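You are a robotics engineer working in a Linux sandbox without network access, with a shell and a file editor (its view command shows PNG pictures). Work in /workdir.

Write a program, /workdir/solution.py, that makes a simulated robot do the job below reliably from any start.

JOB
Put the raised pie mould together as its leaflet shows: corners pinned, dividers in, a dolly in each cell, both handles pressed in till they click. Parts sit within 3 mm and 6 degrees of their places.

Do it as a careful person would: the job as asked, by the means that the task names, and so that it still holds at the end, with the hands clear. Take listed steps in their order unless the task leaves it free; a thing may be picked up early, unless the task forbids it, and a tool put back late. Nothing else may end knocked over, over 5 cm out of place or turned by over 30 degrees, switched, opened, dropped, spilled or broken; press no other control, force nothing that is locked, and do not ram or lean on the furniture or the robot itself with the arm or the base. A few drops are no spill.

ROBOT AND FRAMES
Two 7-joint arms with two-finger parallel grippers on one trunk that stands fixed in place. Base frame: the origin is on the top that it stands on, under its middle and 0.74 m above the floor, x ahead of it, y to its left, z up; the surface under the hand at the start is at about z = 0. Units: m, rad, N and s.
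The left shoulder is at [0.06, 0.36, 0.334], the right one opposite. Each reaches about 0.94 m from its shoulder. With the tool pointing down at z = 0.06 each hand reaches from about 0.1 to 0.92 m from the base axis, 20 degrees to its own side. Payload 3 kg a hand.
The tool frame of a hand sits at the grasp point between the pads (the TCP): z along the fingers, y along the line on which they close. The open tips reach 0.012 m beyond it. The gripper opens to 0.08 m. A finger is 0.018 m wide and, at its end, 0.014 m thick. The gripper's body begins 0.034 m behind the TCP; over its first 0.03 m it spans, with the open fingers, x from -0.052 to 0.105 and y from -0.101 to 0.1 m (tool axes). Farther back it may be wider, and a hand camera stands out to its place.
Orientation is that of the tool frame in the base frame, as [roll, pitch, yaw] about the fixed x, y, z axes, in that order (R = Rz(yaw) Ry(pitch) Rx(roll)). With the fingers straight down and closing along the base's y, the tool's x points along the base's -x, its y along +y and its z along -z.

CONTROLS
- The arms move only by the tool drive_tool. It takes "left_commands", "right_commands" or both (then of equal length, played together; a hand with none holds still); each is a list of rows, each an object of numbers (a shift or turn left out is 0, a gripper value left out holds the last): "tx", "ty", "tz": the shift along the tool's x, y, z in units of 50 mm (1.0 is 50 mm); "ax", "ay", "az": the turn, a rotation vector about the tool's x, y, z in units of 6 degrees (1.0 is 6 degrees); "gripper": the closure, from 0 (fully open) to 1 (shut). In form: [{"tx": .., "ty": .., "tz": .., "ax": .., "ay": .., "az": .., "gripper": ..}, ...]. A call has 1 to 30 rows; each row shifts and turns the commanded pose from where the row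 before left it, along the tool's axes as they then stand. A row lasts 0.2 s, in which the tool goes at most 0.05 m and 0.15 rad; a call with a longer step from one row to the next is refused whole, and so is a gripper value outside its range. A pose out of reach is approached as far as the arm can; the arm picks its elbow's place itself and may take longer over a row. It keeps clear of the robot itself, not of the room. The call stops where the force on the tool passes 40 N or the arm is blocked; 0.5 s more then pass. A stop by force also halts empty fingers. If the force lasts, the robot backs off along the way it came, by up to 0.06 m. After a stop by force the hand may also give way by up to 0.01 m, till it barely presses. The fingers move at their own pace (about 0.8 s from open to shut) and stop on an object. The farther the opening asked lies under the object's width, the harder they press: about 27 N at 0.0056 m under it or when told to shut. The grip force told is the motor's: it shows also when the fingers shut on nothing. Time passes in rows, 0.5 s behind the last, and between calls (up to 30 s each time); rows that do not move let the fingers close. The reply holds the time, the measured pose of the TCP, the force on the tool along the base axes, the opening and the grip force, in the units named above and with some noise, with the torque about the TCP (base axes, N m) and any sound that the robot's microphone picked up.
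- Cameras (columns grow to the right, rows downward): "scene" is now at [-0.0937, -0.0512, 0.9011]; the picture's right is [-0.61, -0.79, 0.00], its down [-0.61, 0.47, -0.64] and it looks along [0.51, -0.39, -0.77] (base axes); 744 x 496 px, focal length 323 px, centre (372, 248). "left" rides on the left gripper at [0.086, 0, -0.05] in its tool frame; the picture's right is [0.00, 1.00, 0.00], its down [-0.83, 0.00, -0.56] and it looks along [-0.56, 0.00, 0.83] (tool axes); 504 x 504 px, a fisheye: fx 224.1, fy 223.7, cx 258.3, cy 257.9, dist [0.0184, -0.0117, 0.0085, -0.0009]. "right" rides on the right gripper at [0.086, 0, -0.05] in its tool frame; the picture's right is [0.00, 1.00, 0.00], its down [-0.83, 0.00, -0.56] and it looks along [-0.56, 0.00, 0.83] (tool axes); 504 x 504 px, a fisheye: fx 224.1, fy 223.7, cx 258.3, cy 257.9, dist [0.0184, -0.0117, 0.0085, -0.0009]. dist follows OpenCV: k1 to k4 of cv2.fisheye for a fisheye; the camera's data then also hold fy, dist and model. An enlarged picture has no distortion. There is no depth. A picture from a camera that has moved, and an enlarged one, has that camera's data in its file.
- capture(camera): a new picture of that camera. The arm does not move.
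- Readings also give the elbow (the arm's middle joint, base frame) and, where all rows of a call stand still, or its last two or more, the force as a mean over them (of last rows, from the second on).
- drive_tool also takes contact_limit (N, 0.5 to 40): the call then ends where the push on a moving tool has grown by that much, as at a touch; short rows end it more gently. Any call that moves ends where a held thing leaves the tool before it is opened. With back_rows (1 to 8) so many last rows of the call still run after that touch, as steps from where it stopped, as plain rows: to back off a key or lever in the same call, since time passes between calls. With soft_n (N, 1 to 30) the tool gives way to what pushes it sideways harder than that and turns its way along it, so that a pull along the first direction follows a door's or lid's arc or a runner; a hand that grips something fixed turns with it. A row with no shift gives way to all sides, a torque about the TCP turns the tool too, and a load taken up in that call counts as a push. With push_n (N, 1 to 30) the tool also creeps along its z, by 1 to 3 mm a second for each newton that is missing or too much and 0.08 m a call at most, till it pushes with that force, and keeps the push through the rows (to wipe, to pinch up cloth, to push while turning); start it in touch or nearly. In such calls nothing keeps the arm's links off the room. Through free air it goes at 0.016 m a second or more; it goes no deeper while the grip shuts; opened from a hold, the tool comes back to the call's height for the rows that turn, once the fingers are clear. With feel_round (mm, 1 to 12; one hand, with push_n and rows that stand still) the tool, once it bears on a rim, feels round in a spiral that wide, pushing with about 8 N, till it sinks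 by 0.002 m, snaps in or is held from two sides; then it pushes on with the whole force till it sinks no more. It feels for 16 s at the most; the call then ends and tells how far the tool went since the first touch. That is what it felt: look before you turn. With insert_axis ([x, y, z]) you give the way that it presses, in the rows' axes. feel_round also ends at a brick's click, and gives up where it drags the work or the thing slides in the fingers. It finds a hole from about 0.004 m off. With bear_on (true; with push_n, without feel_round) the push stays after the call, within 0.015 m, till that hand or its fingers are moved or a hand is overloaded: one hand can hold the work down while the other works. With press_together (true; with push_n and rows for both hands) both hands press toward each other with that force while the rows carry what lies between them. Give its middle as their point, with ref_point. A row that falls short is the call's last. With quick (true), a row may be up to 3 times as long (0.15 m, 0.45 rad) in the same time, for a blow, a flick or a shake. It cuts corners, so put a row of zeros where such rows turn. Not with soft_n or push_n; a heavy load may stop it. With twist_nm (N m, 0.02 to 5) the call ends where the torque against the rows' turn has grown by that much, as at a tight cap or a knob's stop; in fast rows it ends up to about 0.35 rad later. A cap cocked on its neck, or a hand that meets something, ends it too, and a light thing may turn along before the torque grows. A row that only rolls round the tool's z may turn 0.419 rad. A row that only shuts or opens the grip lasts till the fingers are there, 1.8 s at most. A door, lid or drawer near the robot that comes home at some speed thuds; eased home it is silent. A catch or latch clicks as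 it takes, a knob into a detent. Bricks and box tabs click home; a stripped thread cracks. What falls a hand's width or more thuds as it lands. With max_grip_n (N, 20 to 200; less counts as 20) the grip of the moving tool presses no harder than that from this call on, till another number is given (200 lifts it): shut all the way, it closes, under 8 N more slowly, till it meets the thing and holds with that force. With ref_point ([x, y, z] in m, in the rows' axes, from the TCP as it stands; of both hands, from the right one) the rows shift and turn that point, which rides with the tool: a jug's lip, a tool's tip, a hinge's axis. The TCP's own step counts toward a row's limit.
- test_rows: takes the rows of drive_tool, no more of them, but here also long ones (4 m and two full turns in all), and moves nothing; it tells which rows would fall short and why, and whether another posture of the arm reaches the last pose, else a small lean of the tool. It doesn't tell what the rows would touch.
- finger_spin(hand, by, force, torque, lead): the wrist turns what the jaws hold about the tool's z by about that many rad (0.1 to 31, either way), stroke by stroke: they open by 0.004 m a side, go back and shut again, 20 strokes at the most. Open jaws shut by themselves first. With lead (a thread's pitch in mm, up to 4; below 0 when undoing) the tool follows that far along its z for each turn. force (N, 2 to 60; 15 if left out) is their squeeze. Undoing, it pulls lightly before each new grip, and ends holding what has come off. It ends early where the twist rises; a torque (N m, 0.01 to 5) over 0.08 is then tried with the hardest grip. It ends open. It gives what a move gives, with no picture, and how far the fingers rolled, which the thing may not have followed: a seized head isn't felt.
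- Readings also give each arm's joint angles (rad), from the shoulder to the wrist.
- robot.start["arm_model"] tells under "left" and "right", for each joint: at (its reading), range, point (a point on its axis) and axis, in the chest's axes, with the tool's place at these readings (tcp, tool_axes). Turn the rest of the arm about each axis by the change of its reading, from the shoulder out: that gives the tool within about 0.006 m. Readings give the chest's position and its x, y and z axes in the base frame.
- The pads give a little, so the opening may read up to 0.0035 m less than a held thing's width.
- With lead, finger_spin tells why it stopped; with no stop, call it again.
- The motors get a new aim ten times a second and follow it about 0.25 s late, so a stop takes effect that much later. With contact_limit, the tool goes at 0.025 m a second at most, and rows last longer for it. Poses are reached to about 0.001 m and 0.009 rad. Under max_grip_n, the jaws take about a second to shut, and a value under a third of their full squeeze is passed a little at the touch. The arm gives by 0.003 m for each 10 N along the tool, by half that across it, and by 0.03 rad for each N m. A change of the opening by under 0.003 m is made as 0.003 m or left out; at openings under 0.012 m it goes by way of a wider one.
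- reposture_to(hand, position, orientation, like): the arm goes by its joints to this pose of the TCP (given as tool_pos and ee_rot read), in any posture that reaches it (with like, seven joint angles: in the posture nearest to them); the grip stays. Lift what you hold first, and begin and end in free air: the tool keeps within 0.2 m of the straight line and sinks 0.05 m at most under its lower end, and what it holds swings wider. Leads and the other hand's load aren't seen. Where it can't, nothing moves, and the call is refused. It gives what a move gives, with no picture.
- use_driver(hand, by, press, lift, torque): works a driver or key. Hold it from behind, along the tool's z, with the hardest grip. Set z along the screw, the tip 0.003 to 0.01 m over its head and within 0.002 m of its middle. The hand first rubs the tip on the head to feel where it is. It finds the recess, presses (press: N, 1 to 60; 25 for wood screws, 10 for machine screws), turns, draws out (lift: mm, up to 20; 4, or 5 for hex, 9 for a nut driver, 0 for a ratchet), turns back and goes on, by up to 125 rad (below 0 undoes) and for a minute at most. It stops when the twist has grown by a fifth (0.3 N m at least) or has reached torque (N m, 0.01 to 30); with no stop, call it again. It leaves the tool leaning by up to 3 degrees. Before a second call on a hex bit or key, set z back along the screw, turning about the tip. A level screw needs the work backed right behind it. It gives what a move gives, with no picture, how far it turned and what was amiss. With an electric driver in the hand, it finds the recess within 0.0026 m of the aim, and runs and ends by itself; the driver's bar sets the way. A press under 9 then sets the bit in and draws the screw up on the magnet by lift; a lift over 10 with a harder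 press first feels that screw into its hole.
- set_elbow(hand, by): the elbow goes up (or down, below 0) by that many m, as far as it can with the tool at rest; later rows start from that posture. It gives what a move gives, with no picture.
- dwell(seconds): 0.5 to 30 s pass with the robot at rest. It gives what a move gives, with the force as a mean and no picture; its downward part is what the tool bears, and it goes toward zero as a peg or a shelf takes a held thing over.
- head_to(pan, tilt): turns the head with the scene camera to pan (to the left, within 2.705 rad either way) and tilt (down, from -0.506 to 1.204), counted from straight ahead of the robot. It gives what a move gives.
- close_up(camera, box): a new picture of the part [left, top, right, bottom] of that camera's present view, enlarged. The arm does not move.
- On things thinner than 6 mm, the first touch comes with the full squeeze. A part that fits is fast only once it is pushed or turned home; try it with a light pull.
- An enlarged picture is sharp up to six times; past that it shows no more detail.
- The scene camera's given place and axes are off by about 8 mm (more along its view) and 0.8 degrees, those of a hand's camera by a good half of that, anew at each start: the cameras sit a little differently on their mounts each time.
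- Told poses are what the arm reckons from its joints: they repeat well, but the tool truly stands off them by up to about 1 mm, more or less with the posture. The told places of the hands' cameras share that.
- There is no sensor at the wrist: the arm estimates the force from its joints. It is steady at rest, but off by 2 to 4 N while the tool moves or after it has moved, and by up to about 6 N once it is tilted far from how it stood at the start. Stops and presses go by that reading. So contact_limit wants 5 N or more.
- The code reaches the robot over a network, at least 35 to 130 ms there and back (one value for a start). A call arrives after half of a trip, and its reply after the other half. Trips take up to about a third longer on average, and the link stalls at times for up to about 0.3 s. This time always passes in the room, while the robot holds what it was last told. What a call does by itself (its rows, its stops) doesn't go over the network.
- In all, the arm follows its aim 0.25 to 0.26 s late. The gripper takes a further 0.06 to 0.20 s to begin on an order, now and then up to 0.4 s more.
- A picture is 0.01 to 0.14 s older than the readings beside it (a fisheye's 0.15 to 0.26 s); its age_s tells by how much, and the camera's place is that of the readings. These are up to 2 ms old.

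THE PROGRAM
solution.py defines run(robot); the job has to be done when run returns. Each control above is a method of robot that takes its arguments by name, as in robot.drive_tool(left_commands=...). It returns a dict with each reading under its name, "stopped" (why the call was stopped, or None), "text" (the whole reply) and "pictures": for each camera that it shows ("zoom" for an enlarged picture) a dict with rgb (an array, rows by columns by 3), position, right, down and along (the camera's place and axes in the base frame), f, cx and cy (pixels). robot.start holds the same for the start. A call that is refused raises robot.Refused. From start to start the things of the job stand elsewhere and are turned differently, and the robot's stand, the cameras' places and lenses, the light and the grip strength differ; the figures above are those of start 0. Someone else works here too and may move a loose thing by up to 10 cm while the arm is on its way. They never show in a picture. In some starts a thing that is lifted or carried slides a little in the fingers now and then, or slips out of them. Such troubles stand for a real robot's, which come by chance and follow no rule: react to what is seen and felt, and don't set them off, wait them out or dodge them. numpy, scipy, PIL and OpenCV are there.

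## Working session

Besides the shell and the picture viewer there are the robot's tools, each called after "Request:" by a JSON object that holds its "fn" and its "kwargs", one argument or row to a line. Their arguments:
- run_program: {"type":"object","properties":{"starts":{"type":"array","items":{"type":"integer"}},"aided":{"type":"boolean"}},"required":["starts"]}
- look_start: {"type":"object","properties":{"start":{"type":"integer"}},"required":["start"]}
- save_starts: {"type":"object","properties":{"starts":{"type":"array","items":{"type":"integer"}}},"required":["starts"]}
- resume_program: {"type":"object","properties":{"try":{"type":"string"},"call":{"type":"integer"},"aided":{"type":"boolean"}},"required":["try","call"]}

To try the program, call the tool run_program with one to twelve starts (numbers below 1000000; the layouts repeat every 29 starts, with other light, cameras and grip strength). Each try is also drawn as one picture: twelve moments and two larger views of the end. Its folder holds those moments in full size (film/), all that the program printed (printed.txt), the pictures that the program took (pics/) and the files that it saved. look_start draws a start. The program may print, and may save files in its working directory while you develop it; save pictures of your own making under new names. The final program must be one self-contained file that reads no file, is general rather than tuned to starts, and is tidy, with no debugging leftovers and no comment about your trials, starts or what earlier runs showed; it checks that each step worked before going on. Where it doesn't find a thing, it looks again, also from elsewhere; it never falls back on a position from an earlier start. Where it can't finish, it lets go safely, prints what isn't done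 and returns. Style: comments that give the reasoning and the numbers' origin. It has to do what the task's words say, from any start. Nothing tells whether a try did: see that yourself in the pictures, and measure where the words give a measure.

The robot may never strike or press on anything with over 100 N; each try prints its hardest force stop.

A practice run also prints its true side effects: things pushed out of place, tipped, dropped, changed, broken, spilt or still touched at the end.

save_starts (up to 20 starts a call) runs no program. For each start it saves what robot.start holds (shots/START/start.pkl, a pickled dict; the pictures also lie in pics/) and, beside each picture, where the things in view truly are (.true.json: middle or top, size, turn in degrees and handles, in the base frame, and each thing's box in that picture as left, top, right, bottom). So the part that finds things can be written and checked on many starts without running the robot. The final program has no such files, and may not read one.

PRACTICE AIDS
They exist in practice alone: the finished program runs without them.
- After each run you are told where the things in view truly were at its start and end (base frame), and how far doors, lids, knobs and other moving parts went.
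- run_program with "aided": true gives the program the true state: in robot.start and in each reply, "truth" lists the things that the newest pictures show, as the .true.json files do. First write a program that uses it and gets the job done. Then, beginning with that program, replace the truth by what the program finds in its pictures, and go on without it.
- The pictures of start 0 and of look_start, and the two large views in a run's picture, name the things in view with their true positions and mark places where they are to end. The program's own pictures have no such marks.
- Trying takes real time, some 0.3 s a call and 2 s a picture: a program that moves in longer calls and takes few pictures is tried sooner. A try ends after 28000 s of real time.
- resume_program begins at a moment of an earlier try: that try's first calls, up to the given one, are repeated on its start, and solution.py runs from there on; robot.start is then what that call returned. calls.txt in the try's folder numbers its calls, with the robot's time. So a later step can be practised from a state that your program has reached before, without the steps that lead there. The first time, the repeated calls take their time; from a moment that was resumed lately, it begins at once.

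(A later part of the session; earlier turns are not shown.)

```bash
cd /workdir && ls -la . src exp tools runs && wc -l src/*.py
```

```text
.:
total 52
drwxr-xr-x 10 agent agent 4096 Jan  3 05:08 .
drwxr-xr-x 22 root  root  4096 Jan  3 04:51 ..
drwxr-xr-x  2 agent agent 4096 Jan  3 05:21 exp
drwxr-xr-x  2 agent agent 4096 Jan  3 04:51 pics
drwxr-xr-x 12 agent agent 4096 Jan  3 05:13 runs
drwxr-xr-x 31 agent agent 4096 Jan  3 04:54 shots
-rw-r--r--  1 agent agent 6139 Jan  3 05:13 solution.py
drwxr-xr-x  2 agent agent 4096 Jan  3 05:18 src
drwxr-xr-x  3 agent agent 4096 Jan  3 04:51 start0
drwxr-xr-x  2 agent agent 4096 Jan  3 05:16 tools
drwxr-xr-x  2 agent agent 4096 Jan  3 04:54 view

exp:
total 180
drwxr-xr-x  2 agent agent  4096 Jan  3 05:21 .
drwxr-xr-x 10 agent agent  4096 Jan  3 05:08 ..
-rw-r--r--  1 agent agent  1233 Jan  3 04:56 e1.py
-rw-r--r--  1 agent agent  2509 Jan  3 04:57 e2.py
-rw-r--r--  1 agent agent  3369 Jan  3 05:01 e3.py
-rw-r--r--  1 agent agent  3657 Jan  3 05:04 e4.py
-rw-r--r--  1 agent agent   996 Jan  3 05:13 e5.py
-rw-r--r--  1 agent agent  1908 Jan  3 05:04 kin.py
-rw-r--r--  1 agent agent  3233 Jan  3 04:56 lib.py
-rw-r--r--  1 agent agent  1445 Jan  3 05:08 m1.py
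-rw-r--r--  1 agent agent  1029 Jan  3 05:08 m2.py
-rw-r--r--  1 agent agent  1741 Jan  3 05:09 m3.py
-rw-r--r--  1 agent agent  2341 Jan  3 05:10 m4.py
-rw-r--r--  1 agent agent  2517 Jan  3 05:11 m5.py
-rw-r--r--  1 agent agent  1581 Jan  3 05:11 m6.py
-rw-r--r--  1 agent agent  1551 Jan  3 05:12 m7.py
-rw-r--r--  1 agent agent  1628 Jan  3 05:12 m8.py
-rw-r--r--  1 agent agent  1140 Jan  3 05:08 mount.pkl
-rw-r--r--  1 agent agent   495 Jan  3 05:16 p0.py
-rw-r--r--  1 agent agent  2782 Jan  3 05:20 p1.py
-rw-r--r--  1 agent agent  1659 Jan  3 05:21 p2.py
-rw-r--r--  1 agent agent 73532 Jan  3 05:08 pnp.pkl
-rw-r--r--  1 agent agent  5139 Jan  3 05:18 rooms.pkl
-rw-r--r--  1 agent agent   379 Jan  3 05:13 s0.py
-rw-r--r--  1 agent agent   220 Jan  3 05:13 s1.py
-rw-r--r--  1 agent agent  1117 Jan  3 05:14 s2.py
-rw-r--r--  1 agent agent   697 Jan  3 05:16 s3.py

runs:
total 48
drwxr-xr-x 12 agent agent 4096 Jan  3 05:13 .
drwxr-xr-x 10 agent agent 4096 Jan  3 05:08 ..
drwxr-xr-x  4 agent agent 4096 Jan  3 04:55 003_start4
drwxr-xr-x  4 agent agent 4096 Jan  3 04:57 004_start5
drwxr-xr-x  4 agent agent 4096 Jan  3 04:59 005_start5
drwxr-xr-x  4 agent agent 4096 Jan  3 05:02 006_start5
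drwxr-xr-x  4 agent agent 4096 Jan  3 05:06 007_start22
drwxr-xr-x  4 agent agent 4096 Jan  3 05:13 008_start29
drwxr-xr-x  4 agent agent 4096 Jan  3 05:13 008_start30
drwxr-xr-x  4 agent agent 4096 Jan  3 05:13 008_start31
drwxr-xr-x  4 agent agent 4096 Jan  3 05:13 008_start32
drwxr-xr-x  4 agent agent 4096 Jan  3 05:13 008_start33

src:
total 64
drwxr-xr-x  2 agent agent 4096 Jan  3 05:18 .
drwxr-xr-x 10 agent agent 4096 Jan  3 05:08 ..
-rw-r--r--  1 agent agent 2091 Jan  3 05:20 a_head.py
-rw-r--r--  1 agent agent 4583 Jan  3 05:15 b_shape.py
-rw-r--r--  1 agent agent 6235 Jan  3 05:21 c_parts.py
-rw-r--r--  1 agent agent 7035 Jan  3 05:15 d_view.py
-rw-r--r--  1 agent agent 8992 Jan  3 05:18 e_scene.py
-rw-r--r--  1 agent agent 9702 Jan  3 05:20 f_arm.py
-rw-r--r--  1 agent agent 3833 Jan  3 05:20 g_plan.py

tools:
total 36
drwxr-xr-x  2 agent agent 4096 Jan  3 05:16 .
drwxr-xr-x 10 agent agent 4096 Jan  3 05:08 ..
-rw-r--r--  1 agent agent 3280 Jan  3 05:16 dev.py
-rw-r--r--  1 agent agent  705 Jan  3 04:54 layouts.py
-rw-r--r--  1 agent agent  550 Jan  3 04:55 mont.py
-rw-r--r--  1 agent agent 1436 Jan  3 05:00 ortho.py
-rw-r--r--  1 agent agent 1368 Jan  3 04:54 plot.py
-rw-r--r--  1 agent agent 1721 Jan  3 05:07 rect.py
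-rw-r--r--  1 agent agent  740 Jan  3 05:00 shots.py
   91 src/a_head.py
  103 src/b_shape.py
  177 src/c_parts.py
  143 src/d_view.py
  186 src/e_scene.py
  179 src/f_arm.py
   79 src/g_plan.py
  958 total
```

```bash
cd /workdir && cat src/a_head.py src/b_shape.py src/c_parts.py
```

```text
"""Put the raised pie mould together in the order of its leaflet.

The hand camera finds and measures every thing by fitting its drawn edges to the
pictures.  A small planner picks a grasp and an arm posture for each part, because the
kit lies close to the arm's own foot and to a wall.  Lengths are in metres, except in
the drawings of the parts, which are in millimetres.
"""
import itertools

import cv2
import numpy as np
from scipy.ndimage import gaussian_filter, maximum_filter1d
from scipy.spatial import ConvexHull
from scipy.spatial.distance import cdist
from scipy.spatial.transform import Rotation

MM = 0.001
PI = np.pi
RNG = np.random.default_rng(0)


class Trouble(Exception):
    """A step did not work; the text says what was seen or felt."""


# ----------------------------------------------------------------------------- poses

def pose(shift=(0, 0, 0), turn=(0, 0, 0)):
    """4 x 4 pose from a shift and a rotation vector."""
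    T = np.eye(4)
    T[:3, :3] = cv2.Rodrigues(np.array(turn, float))[0]
    T[:3, 3] = shift
    return T


def flat(x=0.0, y=0.0, z=0.0, yaw=0.0):
    return pose((x, y, z), (0, 0, yaw))


def moved(x):
    return pose(x[:3], x[3:6])


def inv(T):
    out = np.eye(4)
    out[:3, :3] = T[:3, :3].T
    out[:3, 3] = -T[:3, :3].T @ T[:3, 3]
    return out


def apply(T, points):
    return points @ T[:3, :3].T + T[:3, 3]


def raised(T, by):
    return flat(z=by) @ T


def turn_of(T):
    return Rotation.from_matrix(T[:3, :3]).as_rotvec()


def yaw_of(T):
    return np.arctan2(T[1, 0], T[0, 0])


def tilt_of(T):
    return np.arccos(np.clip(T[2, 2], -1, 1))


def norm(v):
    return np.sqrt((np.asarray(v) ** 2).sum(-1))


def unit(v):
    return v / np.maximum(norm(v), 1e-12)[..., None]


def apart(A, B):
    return norm(A[:3, 3] - B[:3, 3])


def wrap(angle, period=2 * PI):
    return (angle + period / 2) % period - period / 2


def hand_down(yaw, lean=0.0):
    """Tool pointing down with its camera side heading to yaw; lean > 0 lifts the camera."""
    return flat(yaw=yaw) @ pose(turn=(PI, 0, 0)) @ pose(turn=(0, lean, 0))


# ---------------------------------------------------------------------------- shapes

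class Shape:
    """A drawing of a thing: edges for the camera, convex solids for hiding and hitting."""

    STEP = 0.6  # mm between edge points; pictures thin them out to a few pixels

    def __init__(self):
        self.points = np.zeros((0, 3))
        self.along = np.zeros((0, 3))
        self.radius = np.zeros(0)  # not 0: the point lies on the axis of a rounded edge
        self.solids = []
        self.boxes = []

    def add(self, points, along, radius=0.0):
        self.points = np.vstack([self.points, points * MM])
        self.along = np.vstack([self.along, unit(along) + 0 * points])
        self.radius = np.r_[self.radius, np.full(len(points), radius * MM)]

    def line(self, a, b, radius=0.0):
        a, b = np.array(a, float), np.array(b, float)
        n = int(norm(b - a) / self.STEP + 0.43)
        t = (np.arange(1, n - 1) + 0.5) / n
        for r in ((radius, -radius) if radius else (0,)):
            self.add(a + t[:, None] * (b - a), b - a, r)

    def loop(self, corners):
        for a, b in zip(corners, corners[1:] + corners[:1]):
            self.line(a, b)

    def frame(self, x, y, z, half_x, half_y):
        self.loop([(x + i * half_x, y + j * half_y, z)
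                   for i, j in ((1, 1), (-1, 1), (-1, -1), (1, -1))])

    def ring(self, x, y, z, r):
        a = np.linspace(0, 2 * PI, int(2 * PI * r / self.STEP), endpoint=False)
        c, s = np.cos(a), np.sin(a)
        self.add(np.c_[x + r * c, y + r * s, z + 0 * a], np.c_[-s, c, 0 * a])

    def solid(self, corners):
        corners = np.array(corners, float) * MM
        self.solids.append(np.unique(ConvexHull(corners).equations.round(7), axis=0))
        self.boxes.append((corners.min(0), corners.max(0)))

    def block(self, xs, ys, zs):
        self.solid(list(itertools.product(xs, ys, zs)))

    def plate(self, half_outline, thickness):
        """Edges of a plate in the x-z plane, from the right half of its outline."""
        outline = half_outline + [(-x, z) for x, z in half_outline[::-1]]
        for y in (-thickness / 2, thickness / 2):
            self.loop([(x, y, z) for x, z in outline])
        for x, z in outline:
            self.line((x, -thickness / 2, z), (x, thickness / 2, z))

    def slab(self, half_outline, thickness):
        self.solid([(i * x, j * thickness / 2, z)
                    for x, z in half_outline for i in (-1, 1) for j in (-1, 1)])

    def turned(self, x, profile):
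        """A convex body of revolution about an upright axis, from its (radius, z) rims."""
        a = np.linspace(0, 2 * PI, 20, endpoint=False)
        for r, z in profile:
            self.ring(x, 0, z, r)
        for (r0, z0), (r1, z1) in zip(profile, profile[1:]):
            if r0 == r1:
                self.line((x, 0, z0), (x, 0, z1), r0)
        self.solid(np.vstack([np.c_[x + r * np.cos(a), r * np.sin(a), z + 0 * a]
                              for r, z in profile]))

    def rounded(self, half_x, half_y, z0, z1, r):
        """A box whose edges are rounded with radius r: only its outline shows."""
        core = np.array(list(itertools.product((r - half_x, half_x - r),
                                               (r - half_y, half_y - r), (z0 + r, z1 - r))))
        for a, b in itertools.combinations(core, 2):
            if np.count_nonzero(a != b) == 1:
                self.line(a, b, r)
        ball = unit(np.array([d for d in itertools.product((0, 1, 2), repeat=3) if any(d)]))
        self.solid(np.vstack([c + r * ball * np.sign(c - core.mean(0)) for c in core]))

    def bounds(self):
        return np.min(self.boxes, (0, 1)), np.max(self.boxes, (0, 1))

    def corners(self):
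        return np.array(list(itertools.product(*zip(*self.bounds()))))

    def hides(self, eye, points, grow):
        """Which lines from the eye to the points (own frame) pass through the solids."""
        hidden = np.zeros(len(points), bool)
        low, high = self.bounds()
        beside = norm(np.cross(unit(points - eye), (low + high) / 2 - eye))
        if np.all(beside > norm(high - low) / 2):
            return hidden
        for planes in self.solids:
            start = planes[:, :3] @ eye + planes[:, 3] - grow
            rate = (points - eye) @ planes[:, :3].T
            t = -start / np.where(abs(rate) < 1e-12, 1e-12, rate)
            enter = np.where(rate <= -1e-12, t, 0).max(1, initial=0)
            leave = np.where(rate > -1e-12, t, 1).min(1, initial=1)
            hidden |= enter < leave
        return hidden



# -------------------------------------------------------------------------- drawings
# Sizes in mm, measured on the kit.  Each origin is the middle of the thing's underside.

def draw_board(half_x, half_y, height):
    s = Shape()
    s.block((-half_x, half_x), (-half_y, half_y), (0, height))
    for k in (-1, 1):  # the corners are rounded, so the lines stop short of them
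        s.line((5 - half_x, k * half_y, height), (half_x - 5, k * half_y, height))
        s.line((k * half_x, 5 - half_y, height), (k * half_x, half_y - 5, height))
    return s


def draw_base():
    s = draw_board(135.7, 49.85, 14)
    for k in (-1, 1):
        s.frame(0, k * 32, 14, 61.3, 3.3)
        s.frame(k * 90, 0, 14, 3.3, 19.3)
        s.frame(k * 120, 0, 14, 5.3, 16.3)
        s.ring(k * 90, 32, 14, 4.1)
        s.ring(k * 90, -32, 14, 4.1)
    return s


def draw_wall(outline, knuckle_x, knuckle_z):
    s = Shape()
    s.plate(outline, 4)
    s.slab(outline[:3], 4)
    s.slab(outline[3:], 4)
    for x in (-knuckle_x, knuckle_x):
        s.turned(x, [(7.2, z) for z in knuckle_z])
        s.ring(x, 0, knuckle_z[1], 4.45)  # the funnel that takes the pin
    return s


def draw_short_wall():
    outline = [(16.5, 0), (18, 1.5), (18, 8), (23.6, 8), (23.6, 65.5), (21.1, 68)]
    return draw_wall(outline, 32, (8, 36.5))


def draw_long_wall():
    s = draw_wall([(58.5, 0), (60, 1.5), (60, 8), (79.3, 8), (81.8, 10.5), (81.8, 68)],
                  90, (37, 68))
    for x in (-33.8, -26.2, 26.2, 33.8):  # ribs for the dividers, on the -y face only
        s.block((x - 1.5, x + 1.5), (-5, -2), (8, 65))
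        for side in (-1.5, 1.5):
            s.line((x + side, -5, 8), (x + side, -5, 63))
    return s


def draw_divider():
    s = Shape()
    outline = [(27.2, 0), (29.2, 2), (29.2, 56), (16, 56), (12.9, 78)]
    s.plate(outline, 2.9)
    s.slab(outline[:3], 2.9)
    s.slab(outline[3:], 2.9)
    return s


def draw_pin():
    s = Shape()
    s.turned(0, [(1.0, 0), (2.5, 3), (2.5, 67)])
    s.turned(0, [(7, 67), (7, 81), (5, 83)])
    return s


def draw_dolly():
    s = Shape()
    s.rounded(22.5, 22.5, 0, 50, 4)
    s.turned(0, [(8, 50), (8, 66)])
    s.turned(0, [(8, 66), (13.5, 71), (13.5, 86), (10.5, 89)])
    return s


def draw_handle():
    s = Shape()
    s.rounded(23.9, 7.9, 8, 38, 3.5)
    tab = [(13.5, 0), (15, 1.5), (15, 8)]
    s.plate(tab, 8)
    s.slab(tab, 8)
    return s


def draw_leaflet():
    """From the middle of its lower edge; the sheet leans back on a wedge."""
    s = Shape()
    s.solid([(x, y, z) for x in (-210, 210) for y, z in ((0, 0), (190, 0), (190, 268), (0, 2))])
    s.line((-210, 0, 2), (210, 0, 2))
    for x in (-210, 210):
        s.line((x, 0, 2), (x, 95, 135))
    return s


def draw_finger():
    """In the tool's frame, with its pad's face at y = 0."""
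    s = Shape()
    s.block((-8.9, 8.9), (0, 14.3), (-5.2, 10.3))
    slant = np.linspace((8.9, 8.15, 15.5, -5.2), (10, 18.1, 26.6, -24), 3)
    for ends in (slant[:2], slant[1:]):
        s.solid([(k * x, y, z) for k in (-1, 1) for x, *ys, z in ends for y in ys])
    s.block((-10, 10), (11, 27), (-40, -25))
    s.line((8.9, 1, 10.25), (8.9, 14.3, 10.25))
    s.line((8.9, 1, -5.2), (8.9, 9.4, -5.2))
    s.line((-8.9, 1, -5.2), (-8.9, 8.15, -5.2))
    s.line((8.9, 8.15, -5.2), (-8.9, 8.15, -5.2))
    s.line((8.9, 8.15, -5.2), (10, 18.1, -24))
    s.line((8.9, 15.5, -5.2), (10, 26.6, -24))
    for y in (9.4, 14.3):
        s.line((8.9, y, -5.2), (8.9, y, 10.25))
    return s


def draw_palm():
    s = Shape()
    s.block((-21, 21), (-102, 102), (-44, -34))
    s.block((-31, 31), (-104, 104), (-105, -44))
    s.block((-52, -28), (-15, 15), (-80, -45))     # plug
    s.block((-25, 25), (-90, 90), (-155, -105))    # cable
    return s


def draw_camera():
    s = Shape()
    s.block((72, 106), (-15, 15), (-78, -38))
    s.block((28, 90), (-10, 10), (-105, -60))      # bracket
    return s


class Kind:
    """A sort of part.

    grip:   height on the part at which the TCP takes it, and the width between the pads
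    across: heading of the tool's x on the part; None where the grip is round
    turns:  in how many turns about the upright it fits its place; None for any
    entry:  how far above its place it first meets the mould
    places: (x, y, z, yaw in degrees) on the base, from the leaflet's plan
    """

    def __init__(self, name, shape, grip, across, turns, entry, places):
        self.name, self.shape, self.across, self.turns = name, shape, across, turns
        self.grip_z, self.width, self.entry = grip[0] * MM, grip[1] * MM, entry * MM
        self.places = [in_mm(*place) for place in places]


def in_mm(x, y, z, yaw=0):
    return flat(x * MM, y * MM, z * MM, np.radians(yaw))


SHORT = Kind("short wall", draw_short_wall(), (58, 4), 0, 2, 8,
             [(90, 0, 6, 90), (-90, 0, 6, 90)])
LONG = Kind("long wall", draw_long_wall(), (60, 4), 0, 1, 32,
            [(0, 32, 6, 0), (0, -32, 6, 180)])
PIN = Kind("pin", draw_pin(), (80, 14), None, None, 67,
           [(x, y, 7) for x in (90, -90) for y in (32, -32)])
DIVIDER = Kind("divider", draw_divider(), (71, 3), 0, 2, 60,
               [(30, 0, 14, 90), (-30, 0, 14, 90)])
DOLLY = Kind("dolly", draw_dolly(), (81, 27), None, 4, 78,
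             [(0, 0, 14), (60, 0, 14), (-60, 0, 14)])
# A handle is taken by its ends: across it, a finger would not fit beside the short wall.
HANDLE = Kind("handle", draw_handle(), (29, 48), PI / 2, 2, 8,
              [(120, 0, 6, 90), (-120, 0, 6, 90)])
ORDER = (SHORT, LONG, PIN, DIVIDER, DOLLY, HANDLE)

BASE, RACK, BLOCK = draw_base(), draw_board(99.6, 104.7, 18), draw_board(65, 65, 32)
LEAFLET, LEAFLET_SLOPE = draw_leaflet(), np.arctan2(266, 190)
FINGER, PALM, CAMERA = draw_finger(), draw_palm(), draw_camera()

# The slots and holes of the two wooden holders in which the kit stands.
IN_RACK = ([(LONG, in_mm(0, y, 10)) for y in (30, 90)]
           + [(SHORT, in_mm(x, -30, 10)) for x in (-56, 56)]
           + [(DIVIDER, in_mm(x, -90, 9)) for x in (-56, 56)])
IN_BLOCK = ([(PIN, in_mm(x, y, 6)) for x in (-22, 22) for y in (-2, 44)]
            + [(HANDLE, in_mm(x, -46.5, 24)) for x in (-41, 41)])

TABLE = Shape()
TABLE.block((-2000, 2000), (-2000, 2000), (-100, 0))
```

```bash
cd /workdir && cat src/d_view.py src/e_scene.py
```

```text
# -------------------------------------------------------------------------- pictures

class View:
    """One picture, the pose of its camera and the (shape, pose) pairs of the hand in it."""

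    def __init__(self, picture, camera, hand=()):
        self.data, self.camera, self.hand = picture, camera, list(hand)
        self.rgb = np.asarray(picture["rgb"])
        # Ratios of brightness do not depend on the light; the 12 keeps grain in the dark low.
        self.log = np.log(self.rgb.astype(np.float32) + 12)
        self.fisheye = picture.get("model") == "fisheye"

    def pixels(self, P):
        """Pixel places of points given in the camera's frame."""
        d = self.data
        if self.fisheye:
            r = np.hypot(P[..., 0], P[..., 1]) + 1e-12
            angle = np.arctan2(r, P[..., 2])
            scale = angle * np.polyval([*d["dist"][::-1], 1], np.minimum(angle, 1.6) ** 2) / r
        else:
            scale = 1 / np.maximum(P[..., 2], 1e-6)
        centre = [d["cx"] - 0.5, d["cy"] - 0.5]  # arrays count from a pixel's middle
        return P[..., :2] * scale[..., None] * [d["f"], d.get("fy", d["f"])] + centre

    def shows(self, uv, rim=4):
        size = np.array(self.rgb.shape[1::-1])
        inside = np.all((uv > rim) & (uv < size - 1 - rim), -1)
        if self.fisheye:  # the lens draws a disc of 254 px radius
            inside &= norm(uv - [self.data["cx"], self.data["cy"]]) < 252 - rim
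        return inside


def seen_edges(view, shape, T, screens):
    """Edge points of a shape (T: shape to camera) that the view shows, 3 px or more apart."""
    eye = inv(T)[:3, 3]
    points = shape.points + shape.radius[:, None] * unit(np.cross(shape.along, shape.points - eye))
    uv = view.pixels(apply(T, points))
    run = view.pixels(apply(T, points + shape.along * Shape.STEP * MM)) - uv
    length = np.minimum(norm(run), 3) * view.shows(uv)
    keep = np.flatnonzero(np.diff(np.floor(np.cumsum(length) / 3), prepend=0))
    keep = keep[~shape.hides(eye, points[keep], -0.1 * MM)]
    for screen, S in screens:
        keep = keep[~screen.hides(inv(S)[:3, 3], apply(inv(S) @ T, points[keep]), 0.7 * MM)]
    return points[keep], uv[keep], unit(run[keep])


def edge_strength(view, uv, run, reach, taps):
    """Contrast across the drawn edges, from -reach to +reach pixels off them."""
    pitch = reach / (taps // 2)
    blur = max(0.6, 0.6 * float(np.median(pitch)))
    image = cv2.GaussianBlur(view.log, (0, 0), blur)
    steps = (np.arange(taps + 2) - taps // 2 - 1) * pitch[:, None]
    across = uv[:, None] + steps[..., None] * (run[:, None, ::-1] * [-1, 1])
    profile = 0
    for side in (-1.5, 0, 1.5):
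        at = (across + side * run[:, None]).astype(np.float32)
        profile = profile + cv2.remap(image, at, None, cv2.INTER_CUBIC,
                                      borderMode=cv2.BORDER_REPLICATE) / 3
    slope = norm(profile[:, 2:] - profile[:, :-2]) / (2 * pitch[:, None])
    return slope * np.hypot(blur, 0.8)


class Fit:
    """Fits numbers x (0 = as expected) so that drawn edges fall on edges in the pictures.

    Each sight is (view, shape, place, screens): place(x) is the shape's pose in the camera's
    frame, screens are the (shape, pose) pairs that may hide it.  spread says how far each
    number may be off.  support is the share of the drawn edges that were found.
    """

    TAPS = 41
    FAINT = 0.035  # contrast at which an edge counts half; grain and wood stay below it

    def __init__(self, sights, spread):
        self.sights = sights
        self.spread = np.array(spread, float)
        self.x = np.zeros(len(spread))
        self.support, self.count, self.doubt = 0.0, 0, self.spread.copy()
        width = 1.0
        while width > 0.02 and self.search(width) > 6:
            width *= 0.4
        for _ in range(3):
            self.settle()

    def gather(self, width):
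        """Per edge point: pixels moved per unit of x, reach in pixels, contrast profile."""
        out = []
        for view, shape, place, screens in self.sights:
            points, uv, run = seen_edges(view, shape, place(self.x), screens)
            if len(points):
                normal = run[:, ::-1] * [-1, 1]
                J = np.stack([((view.pixels(apply(place(self.x + d), points)) - uv) * normal).sum(1)
                              for d in 1e-6 * np.eye(len(self.x))], 1) / 1e-6
                reach = np.clip(2.5 * width * norm(J * self.spread), 5, 150)
                out.append((J, reach, edge_strength(view, uv, run, reach, self.TAPS)))
        return [np.concatenate(column) for column in zip(*out)] if out else None

    def search(self, width):
        """Try many x at once and take the best; returns the reach in pixels that it had."""
        data = self.gather(width)
        if data is None:
            return 0
        J, reach, contrast = (a[::len(data[0]) // 500 + 1] for a in data)
        half = self.TAPS // 2
        crest = contrast / (maximum_filter1d(contrast, 5, axis=1) + 1e-9)
        merit = crest ** 2 * contrast ** 2 / (contrast ** 2 + (2 * self.FAINT) ** 2)
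        merit[:, [0, -1]] = merit.mean(1, keepdims=True)
        best, cloud = np.zeros((1, len(self.x))), width * self.spread
        for count in (2000, 700, 400):
            tries = best[RNG.integers(len(best), size=count)]
            tries = np.vstack([best, tries + RNG.normal(size=tries.shape) * cloud])
            tap = np.clip(np.rint(tries @ (J.T * half / reach)).astype(int) + half, 0, 2 * half)
            score = merit[np.arange(len(J)), tap].mean(1)
            score -= 0.003 * (((self.x + tries) / self.spread) ** 2).sum(1)
            best, cloud = tries[np.argsort(-score)[:12]], cloud * 0.3
        self.x = self.x + best[0]
        return np.percentile(reach, 75)

    def settle(self):
        """Least squares on the nearest crests of contrast, to a fraction of a pixel."""
        data = self.gather(0)
        if data is None:
            return
        J, reach, contrast = data
        left, mid, right = contrast[:, :-2], contrast[:, 1:-1], contrast[:, 2:]
        merit = ((mid > left) & (mid >= right)) * mid ** 2 / (mid ** 2 + self.FAINT ** 2)
        tap = np.arange(1, self.TAPS - 1) - self.TAPS // 2
        tap = tap + np.clip((right - left) / np.maximum(2 * (2 * mid - left - right), 1e-9), -1, 1)
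        where = tap * reach[:, None] / (self.TAPS // 2)
        rows, step, prior = np.arange(len(J)), 0 * self.x, self.spread ** -2.0
        for gate in (2.0, 1.5, 1.0, 1.0):
            off = where - (J @ step)[:, None]
            near = merit * np.exp(-0.5 * (off / gate) ** 2)
            pick = near.argmax(1)
            weight = near[rows, pick]
            H = (J.T * weight) @ J + np.diag(prior)
            step = np.linalg.solve(H, (J.T * weight) @ where[rows, pick] - prior * self.x)
        self.x = self.x + step
        self.support, self.count = float(weight.mean()), len(J)
        self.doubt = np.sqrt(np.diag(np.linalg.inv(H)))
        self.weight, self.miss = weight, off[rows, pick]



# ----------------------------------------------------------------------------- scene

class Thing:
    """A shape at a pose.  It moves with its holder: the rack, block, base or hand."""

    def __init__(self, name, shape, T, holder=None, kind=None):
        self.name, self.shape, self.kind = name, shape, kind
        self.put(T, holder)

    def put(self, T, holder):
        self.holder = holder
        self.local = inv(holder.pose) @ T if holder else T

    @property
    def pose(self):
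        return self.holder.pose @ self.local if self.holder else self.local


class TopView:
    """The table from above, on a grid, at any height; made from several pictures."""

    CELL = 0.003
    XS, YS = np.arange(-0.1, 0.8, CELL), np.arange(-1.0, 0.7, CELL)

    def __init__(self, views):
        self.views = views
        self.layers = {}

    def layer(self, cue, z):
        """A cue at height z (mm), as a mean in which the nearest cameras count most."""
        if (cue, z) not in self.layers:
            grid = np.stack(np.meshgrid(self.XS, self.YS, z * MM, indexing="ij"), -1)[:, :, 0]
            total, weights = 0, 1.0
            for view in self.views:
                P = apply(inv(view.camera), grid)
                uv = view.pixels(P).astype(np.float32)
                # Most of a picture is grey table: its median takes out light and colour cast.
                grey = np.median(view.log[40:300, 100:400], (0, 1))
                image = cv2.remap(view.log, uv, None, cv2.INTER_LINEAR) - grey
                weight = view.shows(uv, 6) / norm(P) ** 5
                total, weights = total + weight * getattr(self, cue)(image), weights + weight
            self.layers[cue, z] = gaussian_filter(total / weights, 0.7)
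        return self.layers[cue, z]

    @staticmethod
    def wood(image):
        return np.clip((image[..., 0] - image[..., 2] - 0.15) / 0.3, 0, 1)

    @staticmethod
    def light(image):
        return np.clip(image.mean(2), -0.6, 0.6)

    @staticmethod
    def edge(image):
        """+1 on an edge along x, -1 on one along y: twice its heading, as a complex number."""
        gx, gy = np.gradient(image, axis=(0, 1))
        doubled = ((gy - 1j * gx) ** 2).mean(2)
        return doubled / (abs(doubled) + 0.04 ** 2)

    def scan(self, probes, yaws, allowed):
        """Yield score and pose where a pattern of (cue, weight, z, points) probes fits best."""
        best = np.full(allowed.shape, -9, np.float32)
        heading = np.zeros(allowed.shape)
        pad, (rows, columns) = 90, allowed.shape
        for yaw in yaws:
            score = np.zeros_like(best)
            for cue, weight, z, points in probes:
                spin = np.exp(-2j * yaw) if cue == "edge" else 1
                field = (self.layer(cue, z) * spin).real * weight / len(points)
                field = np.pad(field.astype(np.float32), pad)
                cells = points * MM @ flat(yaw=yaw)[:2, :2].T / self.CELL
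                for i, j in np.rint(cells).astype(int) + pad:
                    score += field[i:i + rows, j:j + columns]
            heading[score > best] = yaw
            best = np.maximum(best, score)
        best[~allowed] = -9
        while best.max() > 0:
            i, j = np.unravel_index(best.argmax(), best.shape)
            yield best[i, j], flat(self.XS[i], self.YS[j], 0, heading[i, j])
            best[max(i - 5, 0):i + 6, max(j - 5, 0):j + 6] = -9

    def table_side(self):
        """y of the table's right edge: the one long line along x beyond the arm's foot."""
        score = self.layer("edge", 0).real[(self.XS > 0.08) & (self.XS < 0.6)].mean(0)
        score[self.YS > FOOT[1, 3] - 0.15] = 0
        note('side', self.YS[score.argmax()].round(3), score.max().round(2))
        return self.YS[score.argmax()] if score.max() > 0.25 else None

    def inside(self, T, low, high):
        grid = np.stack(np.meshgrid(self.XS, self.YS, 0, indexing="ij"), -1)[:, :, 0]
        P = apply(inv(T), grid)
        return np.all((P > low) & (P < high), -1)


def rim(half_x, half_y, count):
    """Points round a rectangle."""
    t = np.linspace(-1, 1, count, endpoint=False)
    one = np.ones(count)
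    return np.c_[np.r_[t, one, -t, -one] * half_x, np.r_[-one, t, one, -t] * half_y]


def level_edges(items, z, weights):
    """Probes for the edges at height z (mm) that run along x and along y."""
    points = np.vstack([apply(T, shape.points) for shape, T in items]) / MM
    along = np.vstack([shape.along @ T[:3, :3].T for shape, T in items])
    found = [points[(abs(points[:, 2] - z) < 1) & (abs(along[:, k]) > 0.9), :2] for k in (0, 1)]
    return [("edge", sign * weight, z, spots[::len(spots) // 40 + 1])
            for sign, weight, spots in zip((1, -1), weights, found) if weight and len(spots)]


def pattern(shape, riders):
    """How to search the top view for a shape: its probes and the headings to try."""
    if shape is LEAFLET:  # its white margin against the darker table; it faces the robot
        probes = [("light", sign, 3, np.c_[np.linspace(-200, 200, 16), np.full(16, 2 + 6 * sign)])
                  for sign in (1, -1)]
        for z, sign in itertools.product((25, 50, 85), (1, -1)):
            x, y = 210 - 6 * sign, z / np.tan(LEAFLET_SLOPE)
            probes.append(("light", sign / 3, z, np.array([(x, y), (-x, y)])))
        return probes, np.arange(-0.4, 0.4, 0.02) - PI / 2
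    if shape is DOLLY.shape:  # wood within its knob and body, none round them
        rings = ((0.5, 85, 6), (0.3, 50, 16), (0.2, 3, 16), (-0.3, 85, 26), (-0.4, 50, 30),
                 (-0.3, 3, 30))
        return [("wood", w, z, rim(r, r, 3)) for w, z, r in rings], np.arange(0, PI / 2, 0.13)
    x, y, z = np.rint(shape.bounds()[1] / MM)
    items = [(shape, np.eye(4))] + [(part.shape, part.local) for part in riders]
    wall_tops = level_edges(items, z + 60, (0.5, 0))
    if shape is BASE:
        return level_edges(items[:1], z, (0.7, 0.7)) + wall_tops, np.arange(0, 2 * PI, 0.04)
    probes = [("wood", 0.6, z, rim(x - 6, y - 6, 5)), ("wood", 0.4, z, rim(0.57 * x, 0.57 * y, 2)),
              ("wood", -0.5, z, rim(x + 6, y + 6, 4)), ("wood", -0.5, 3, rim(x + 6, y + 6, 4))]
    for part in riders:  # black handles and brass heads tell the block's front from its back
        if part.kind in (HANDLE, PIN):
            weight, height = (-0.2, 50) if part.kind is HANDLE else (0.03, 85)
            probes.append(("wood", weight, height, part.local[None, :2, 3] / MM))
    return probes + level_edges(items[:1], z, (0.15, 0.15)) + wall_tops, np.arange(0, 2 * PI, 0.05)


class Scene:
    """What is known of the table."""

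    def __init__(self):
        self.things = []
        self.side = None  # y of the table's right edge; the room's wall stands just beyond it

    def riders(self, holder):
        return [thing for thing in self.things if thing.holder is holder]

    def measure(self, thing, views, spread, pivot=0.0, riders=True):
        """Fit a thing's pose.  spread: (x, y, z in mm, turns in mrad) about a pivot height."""
        group = [thing] + (self.riders(thing) if riders else [])
        middle = thing.pose @ flat(z=pivot)
        sights = []
        for view, member in itertools.product(views, group):
            A, B = inv(view.camera) @ middle, inv(middle) @ member.pose
            screens = view.hand + [(other.shape, inv(view.camera) @ other.pose)
                                   for other in self.things if other is not member]
            sights.append((view, member.shape, lambda x, A=A, B=B: A @ moved(x) @ B, screens))
        fit = Fit(sights, np.maximum(spread, 1e-3) * 0.001)
        fit.pose = middle @ moved(fit.x) @ flat(z=-pivot)
        return fit

    def find(self, thing, top, near=None):
        """Put a thing where the top view shows it; False if it is nowhere to be seen."""
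        allowed = top.inside(np.eye(4) if near is None else near,
                             *np.array([-1, 1]) * (2 if near is None else 0.16))
        for other in self.things:
            if other is not thing and not other.holder:
                low, high = other.shape.bounds()
                allowed &= ~top.inside(other.pose, low - 0.018, high + 0.018)
        before, best = thing.pose, (0, None)
        swing = 2.5 / thing.shape.bounds()[1][0]  # mrad that move its ends by 2.5 mm
        tries = top.scan(*pattern(thing.shape, self.riders(thing)), allowed)
        log = []
        for score, T in itertools.islice(tries, 4):
            views = sorted(top.views, key=lambda view: apart(view.camera, T))[:2]
            thing.put(T, None)
            fit = self.measure(thing, views, (4, 4, 1, 0, 0, swing))
            log.append('%.2f+%.2f' % (score, fit.support))
            if score + fit.support > best[0]:
                best = score + fit.support, flat(*fit.pose[:2, 3], 0, yaw_of(fit.pose))
        note('find', thing.name, log)
        found = best[0] > 1.2
        thing.put(best[1] if found else before, None)
        return found
```

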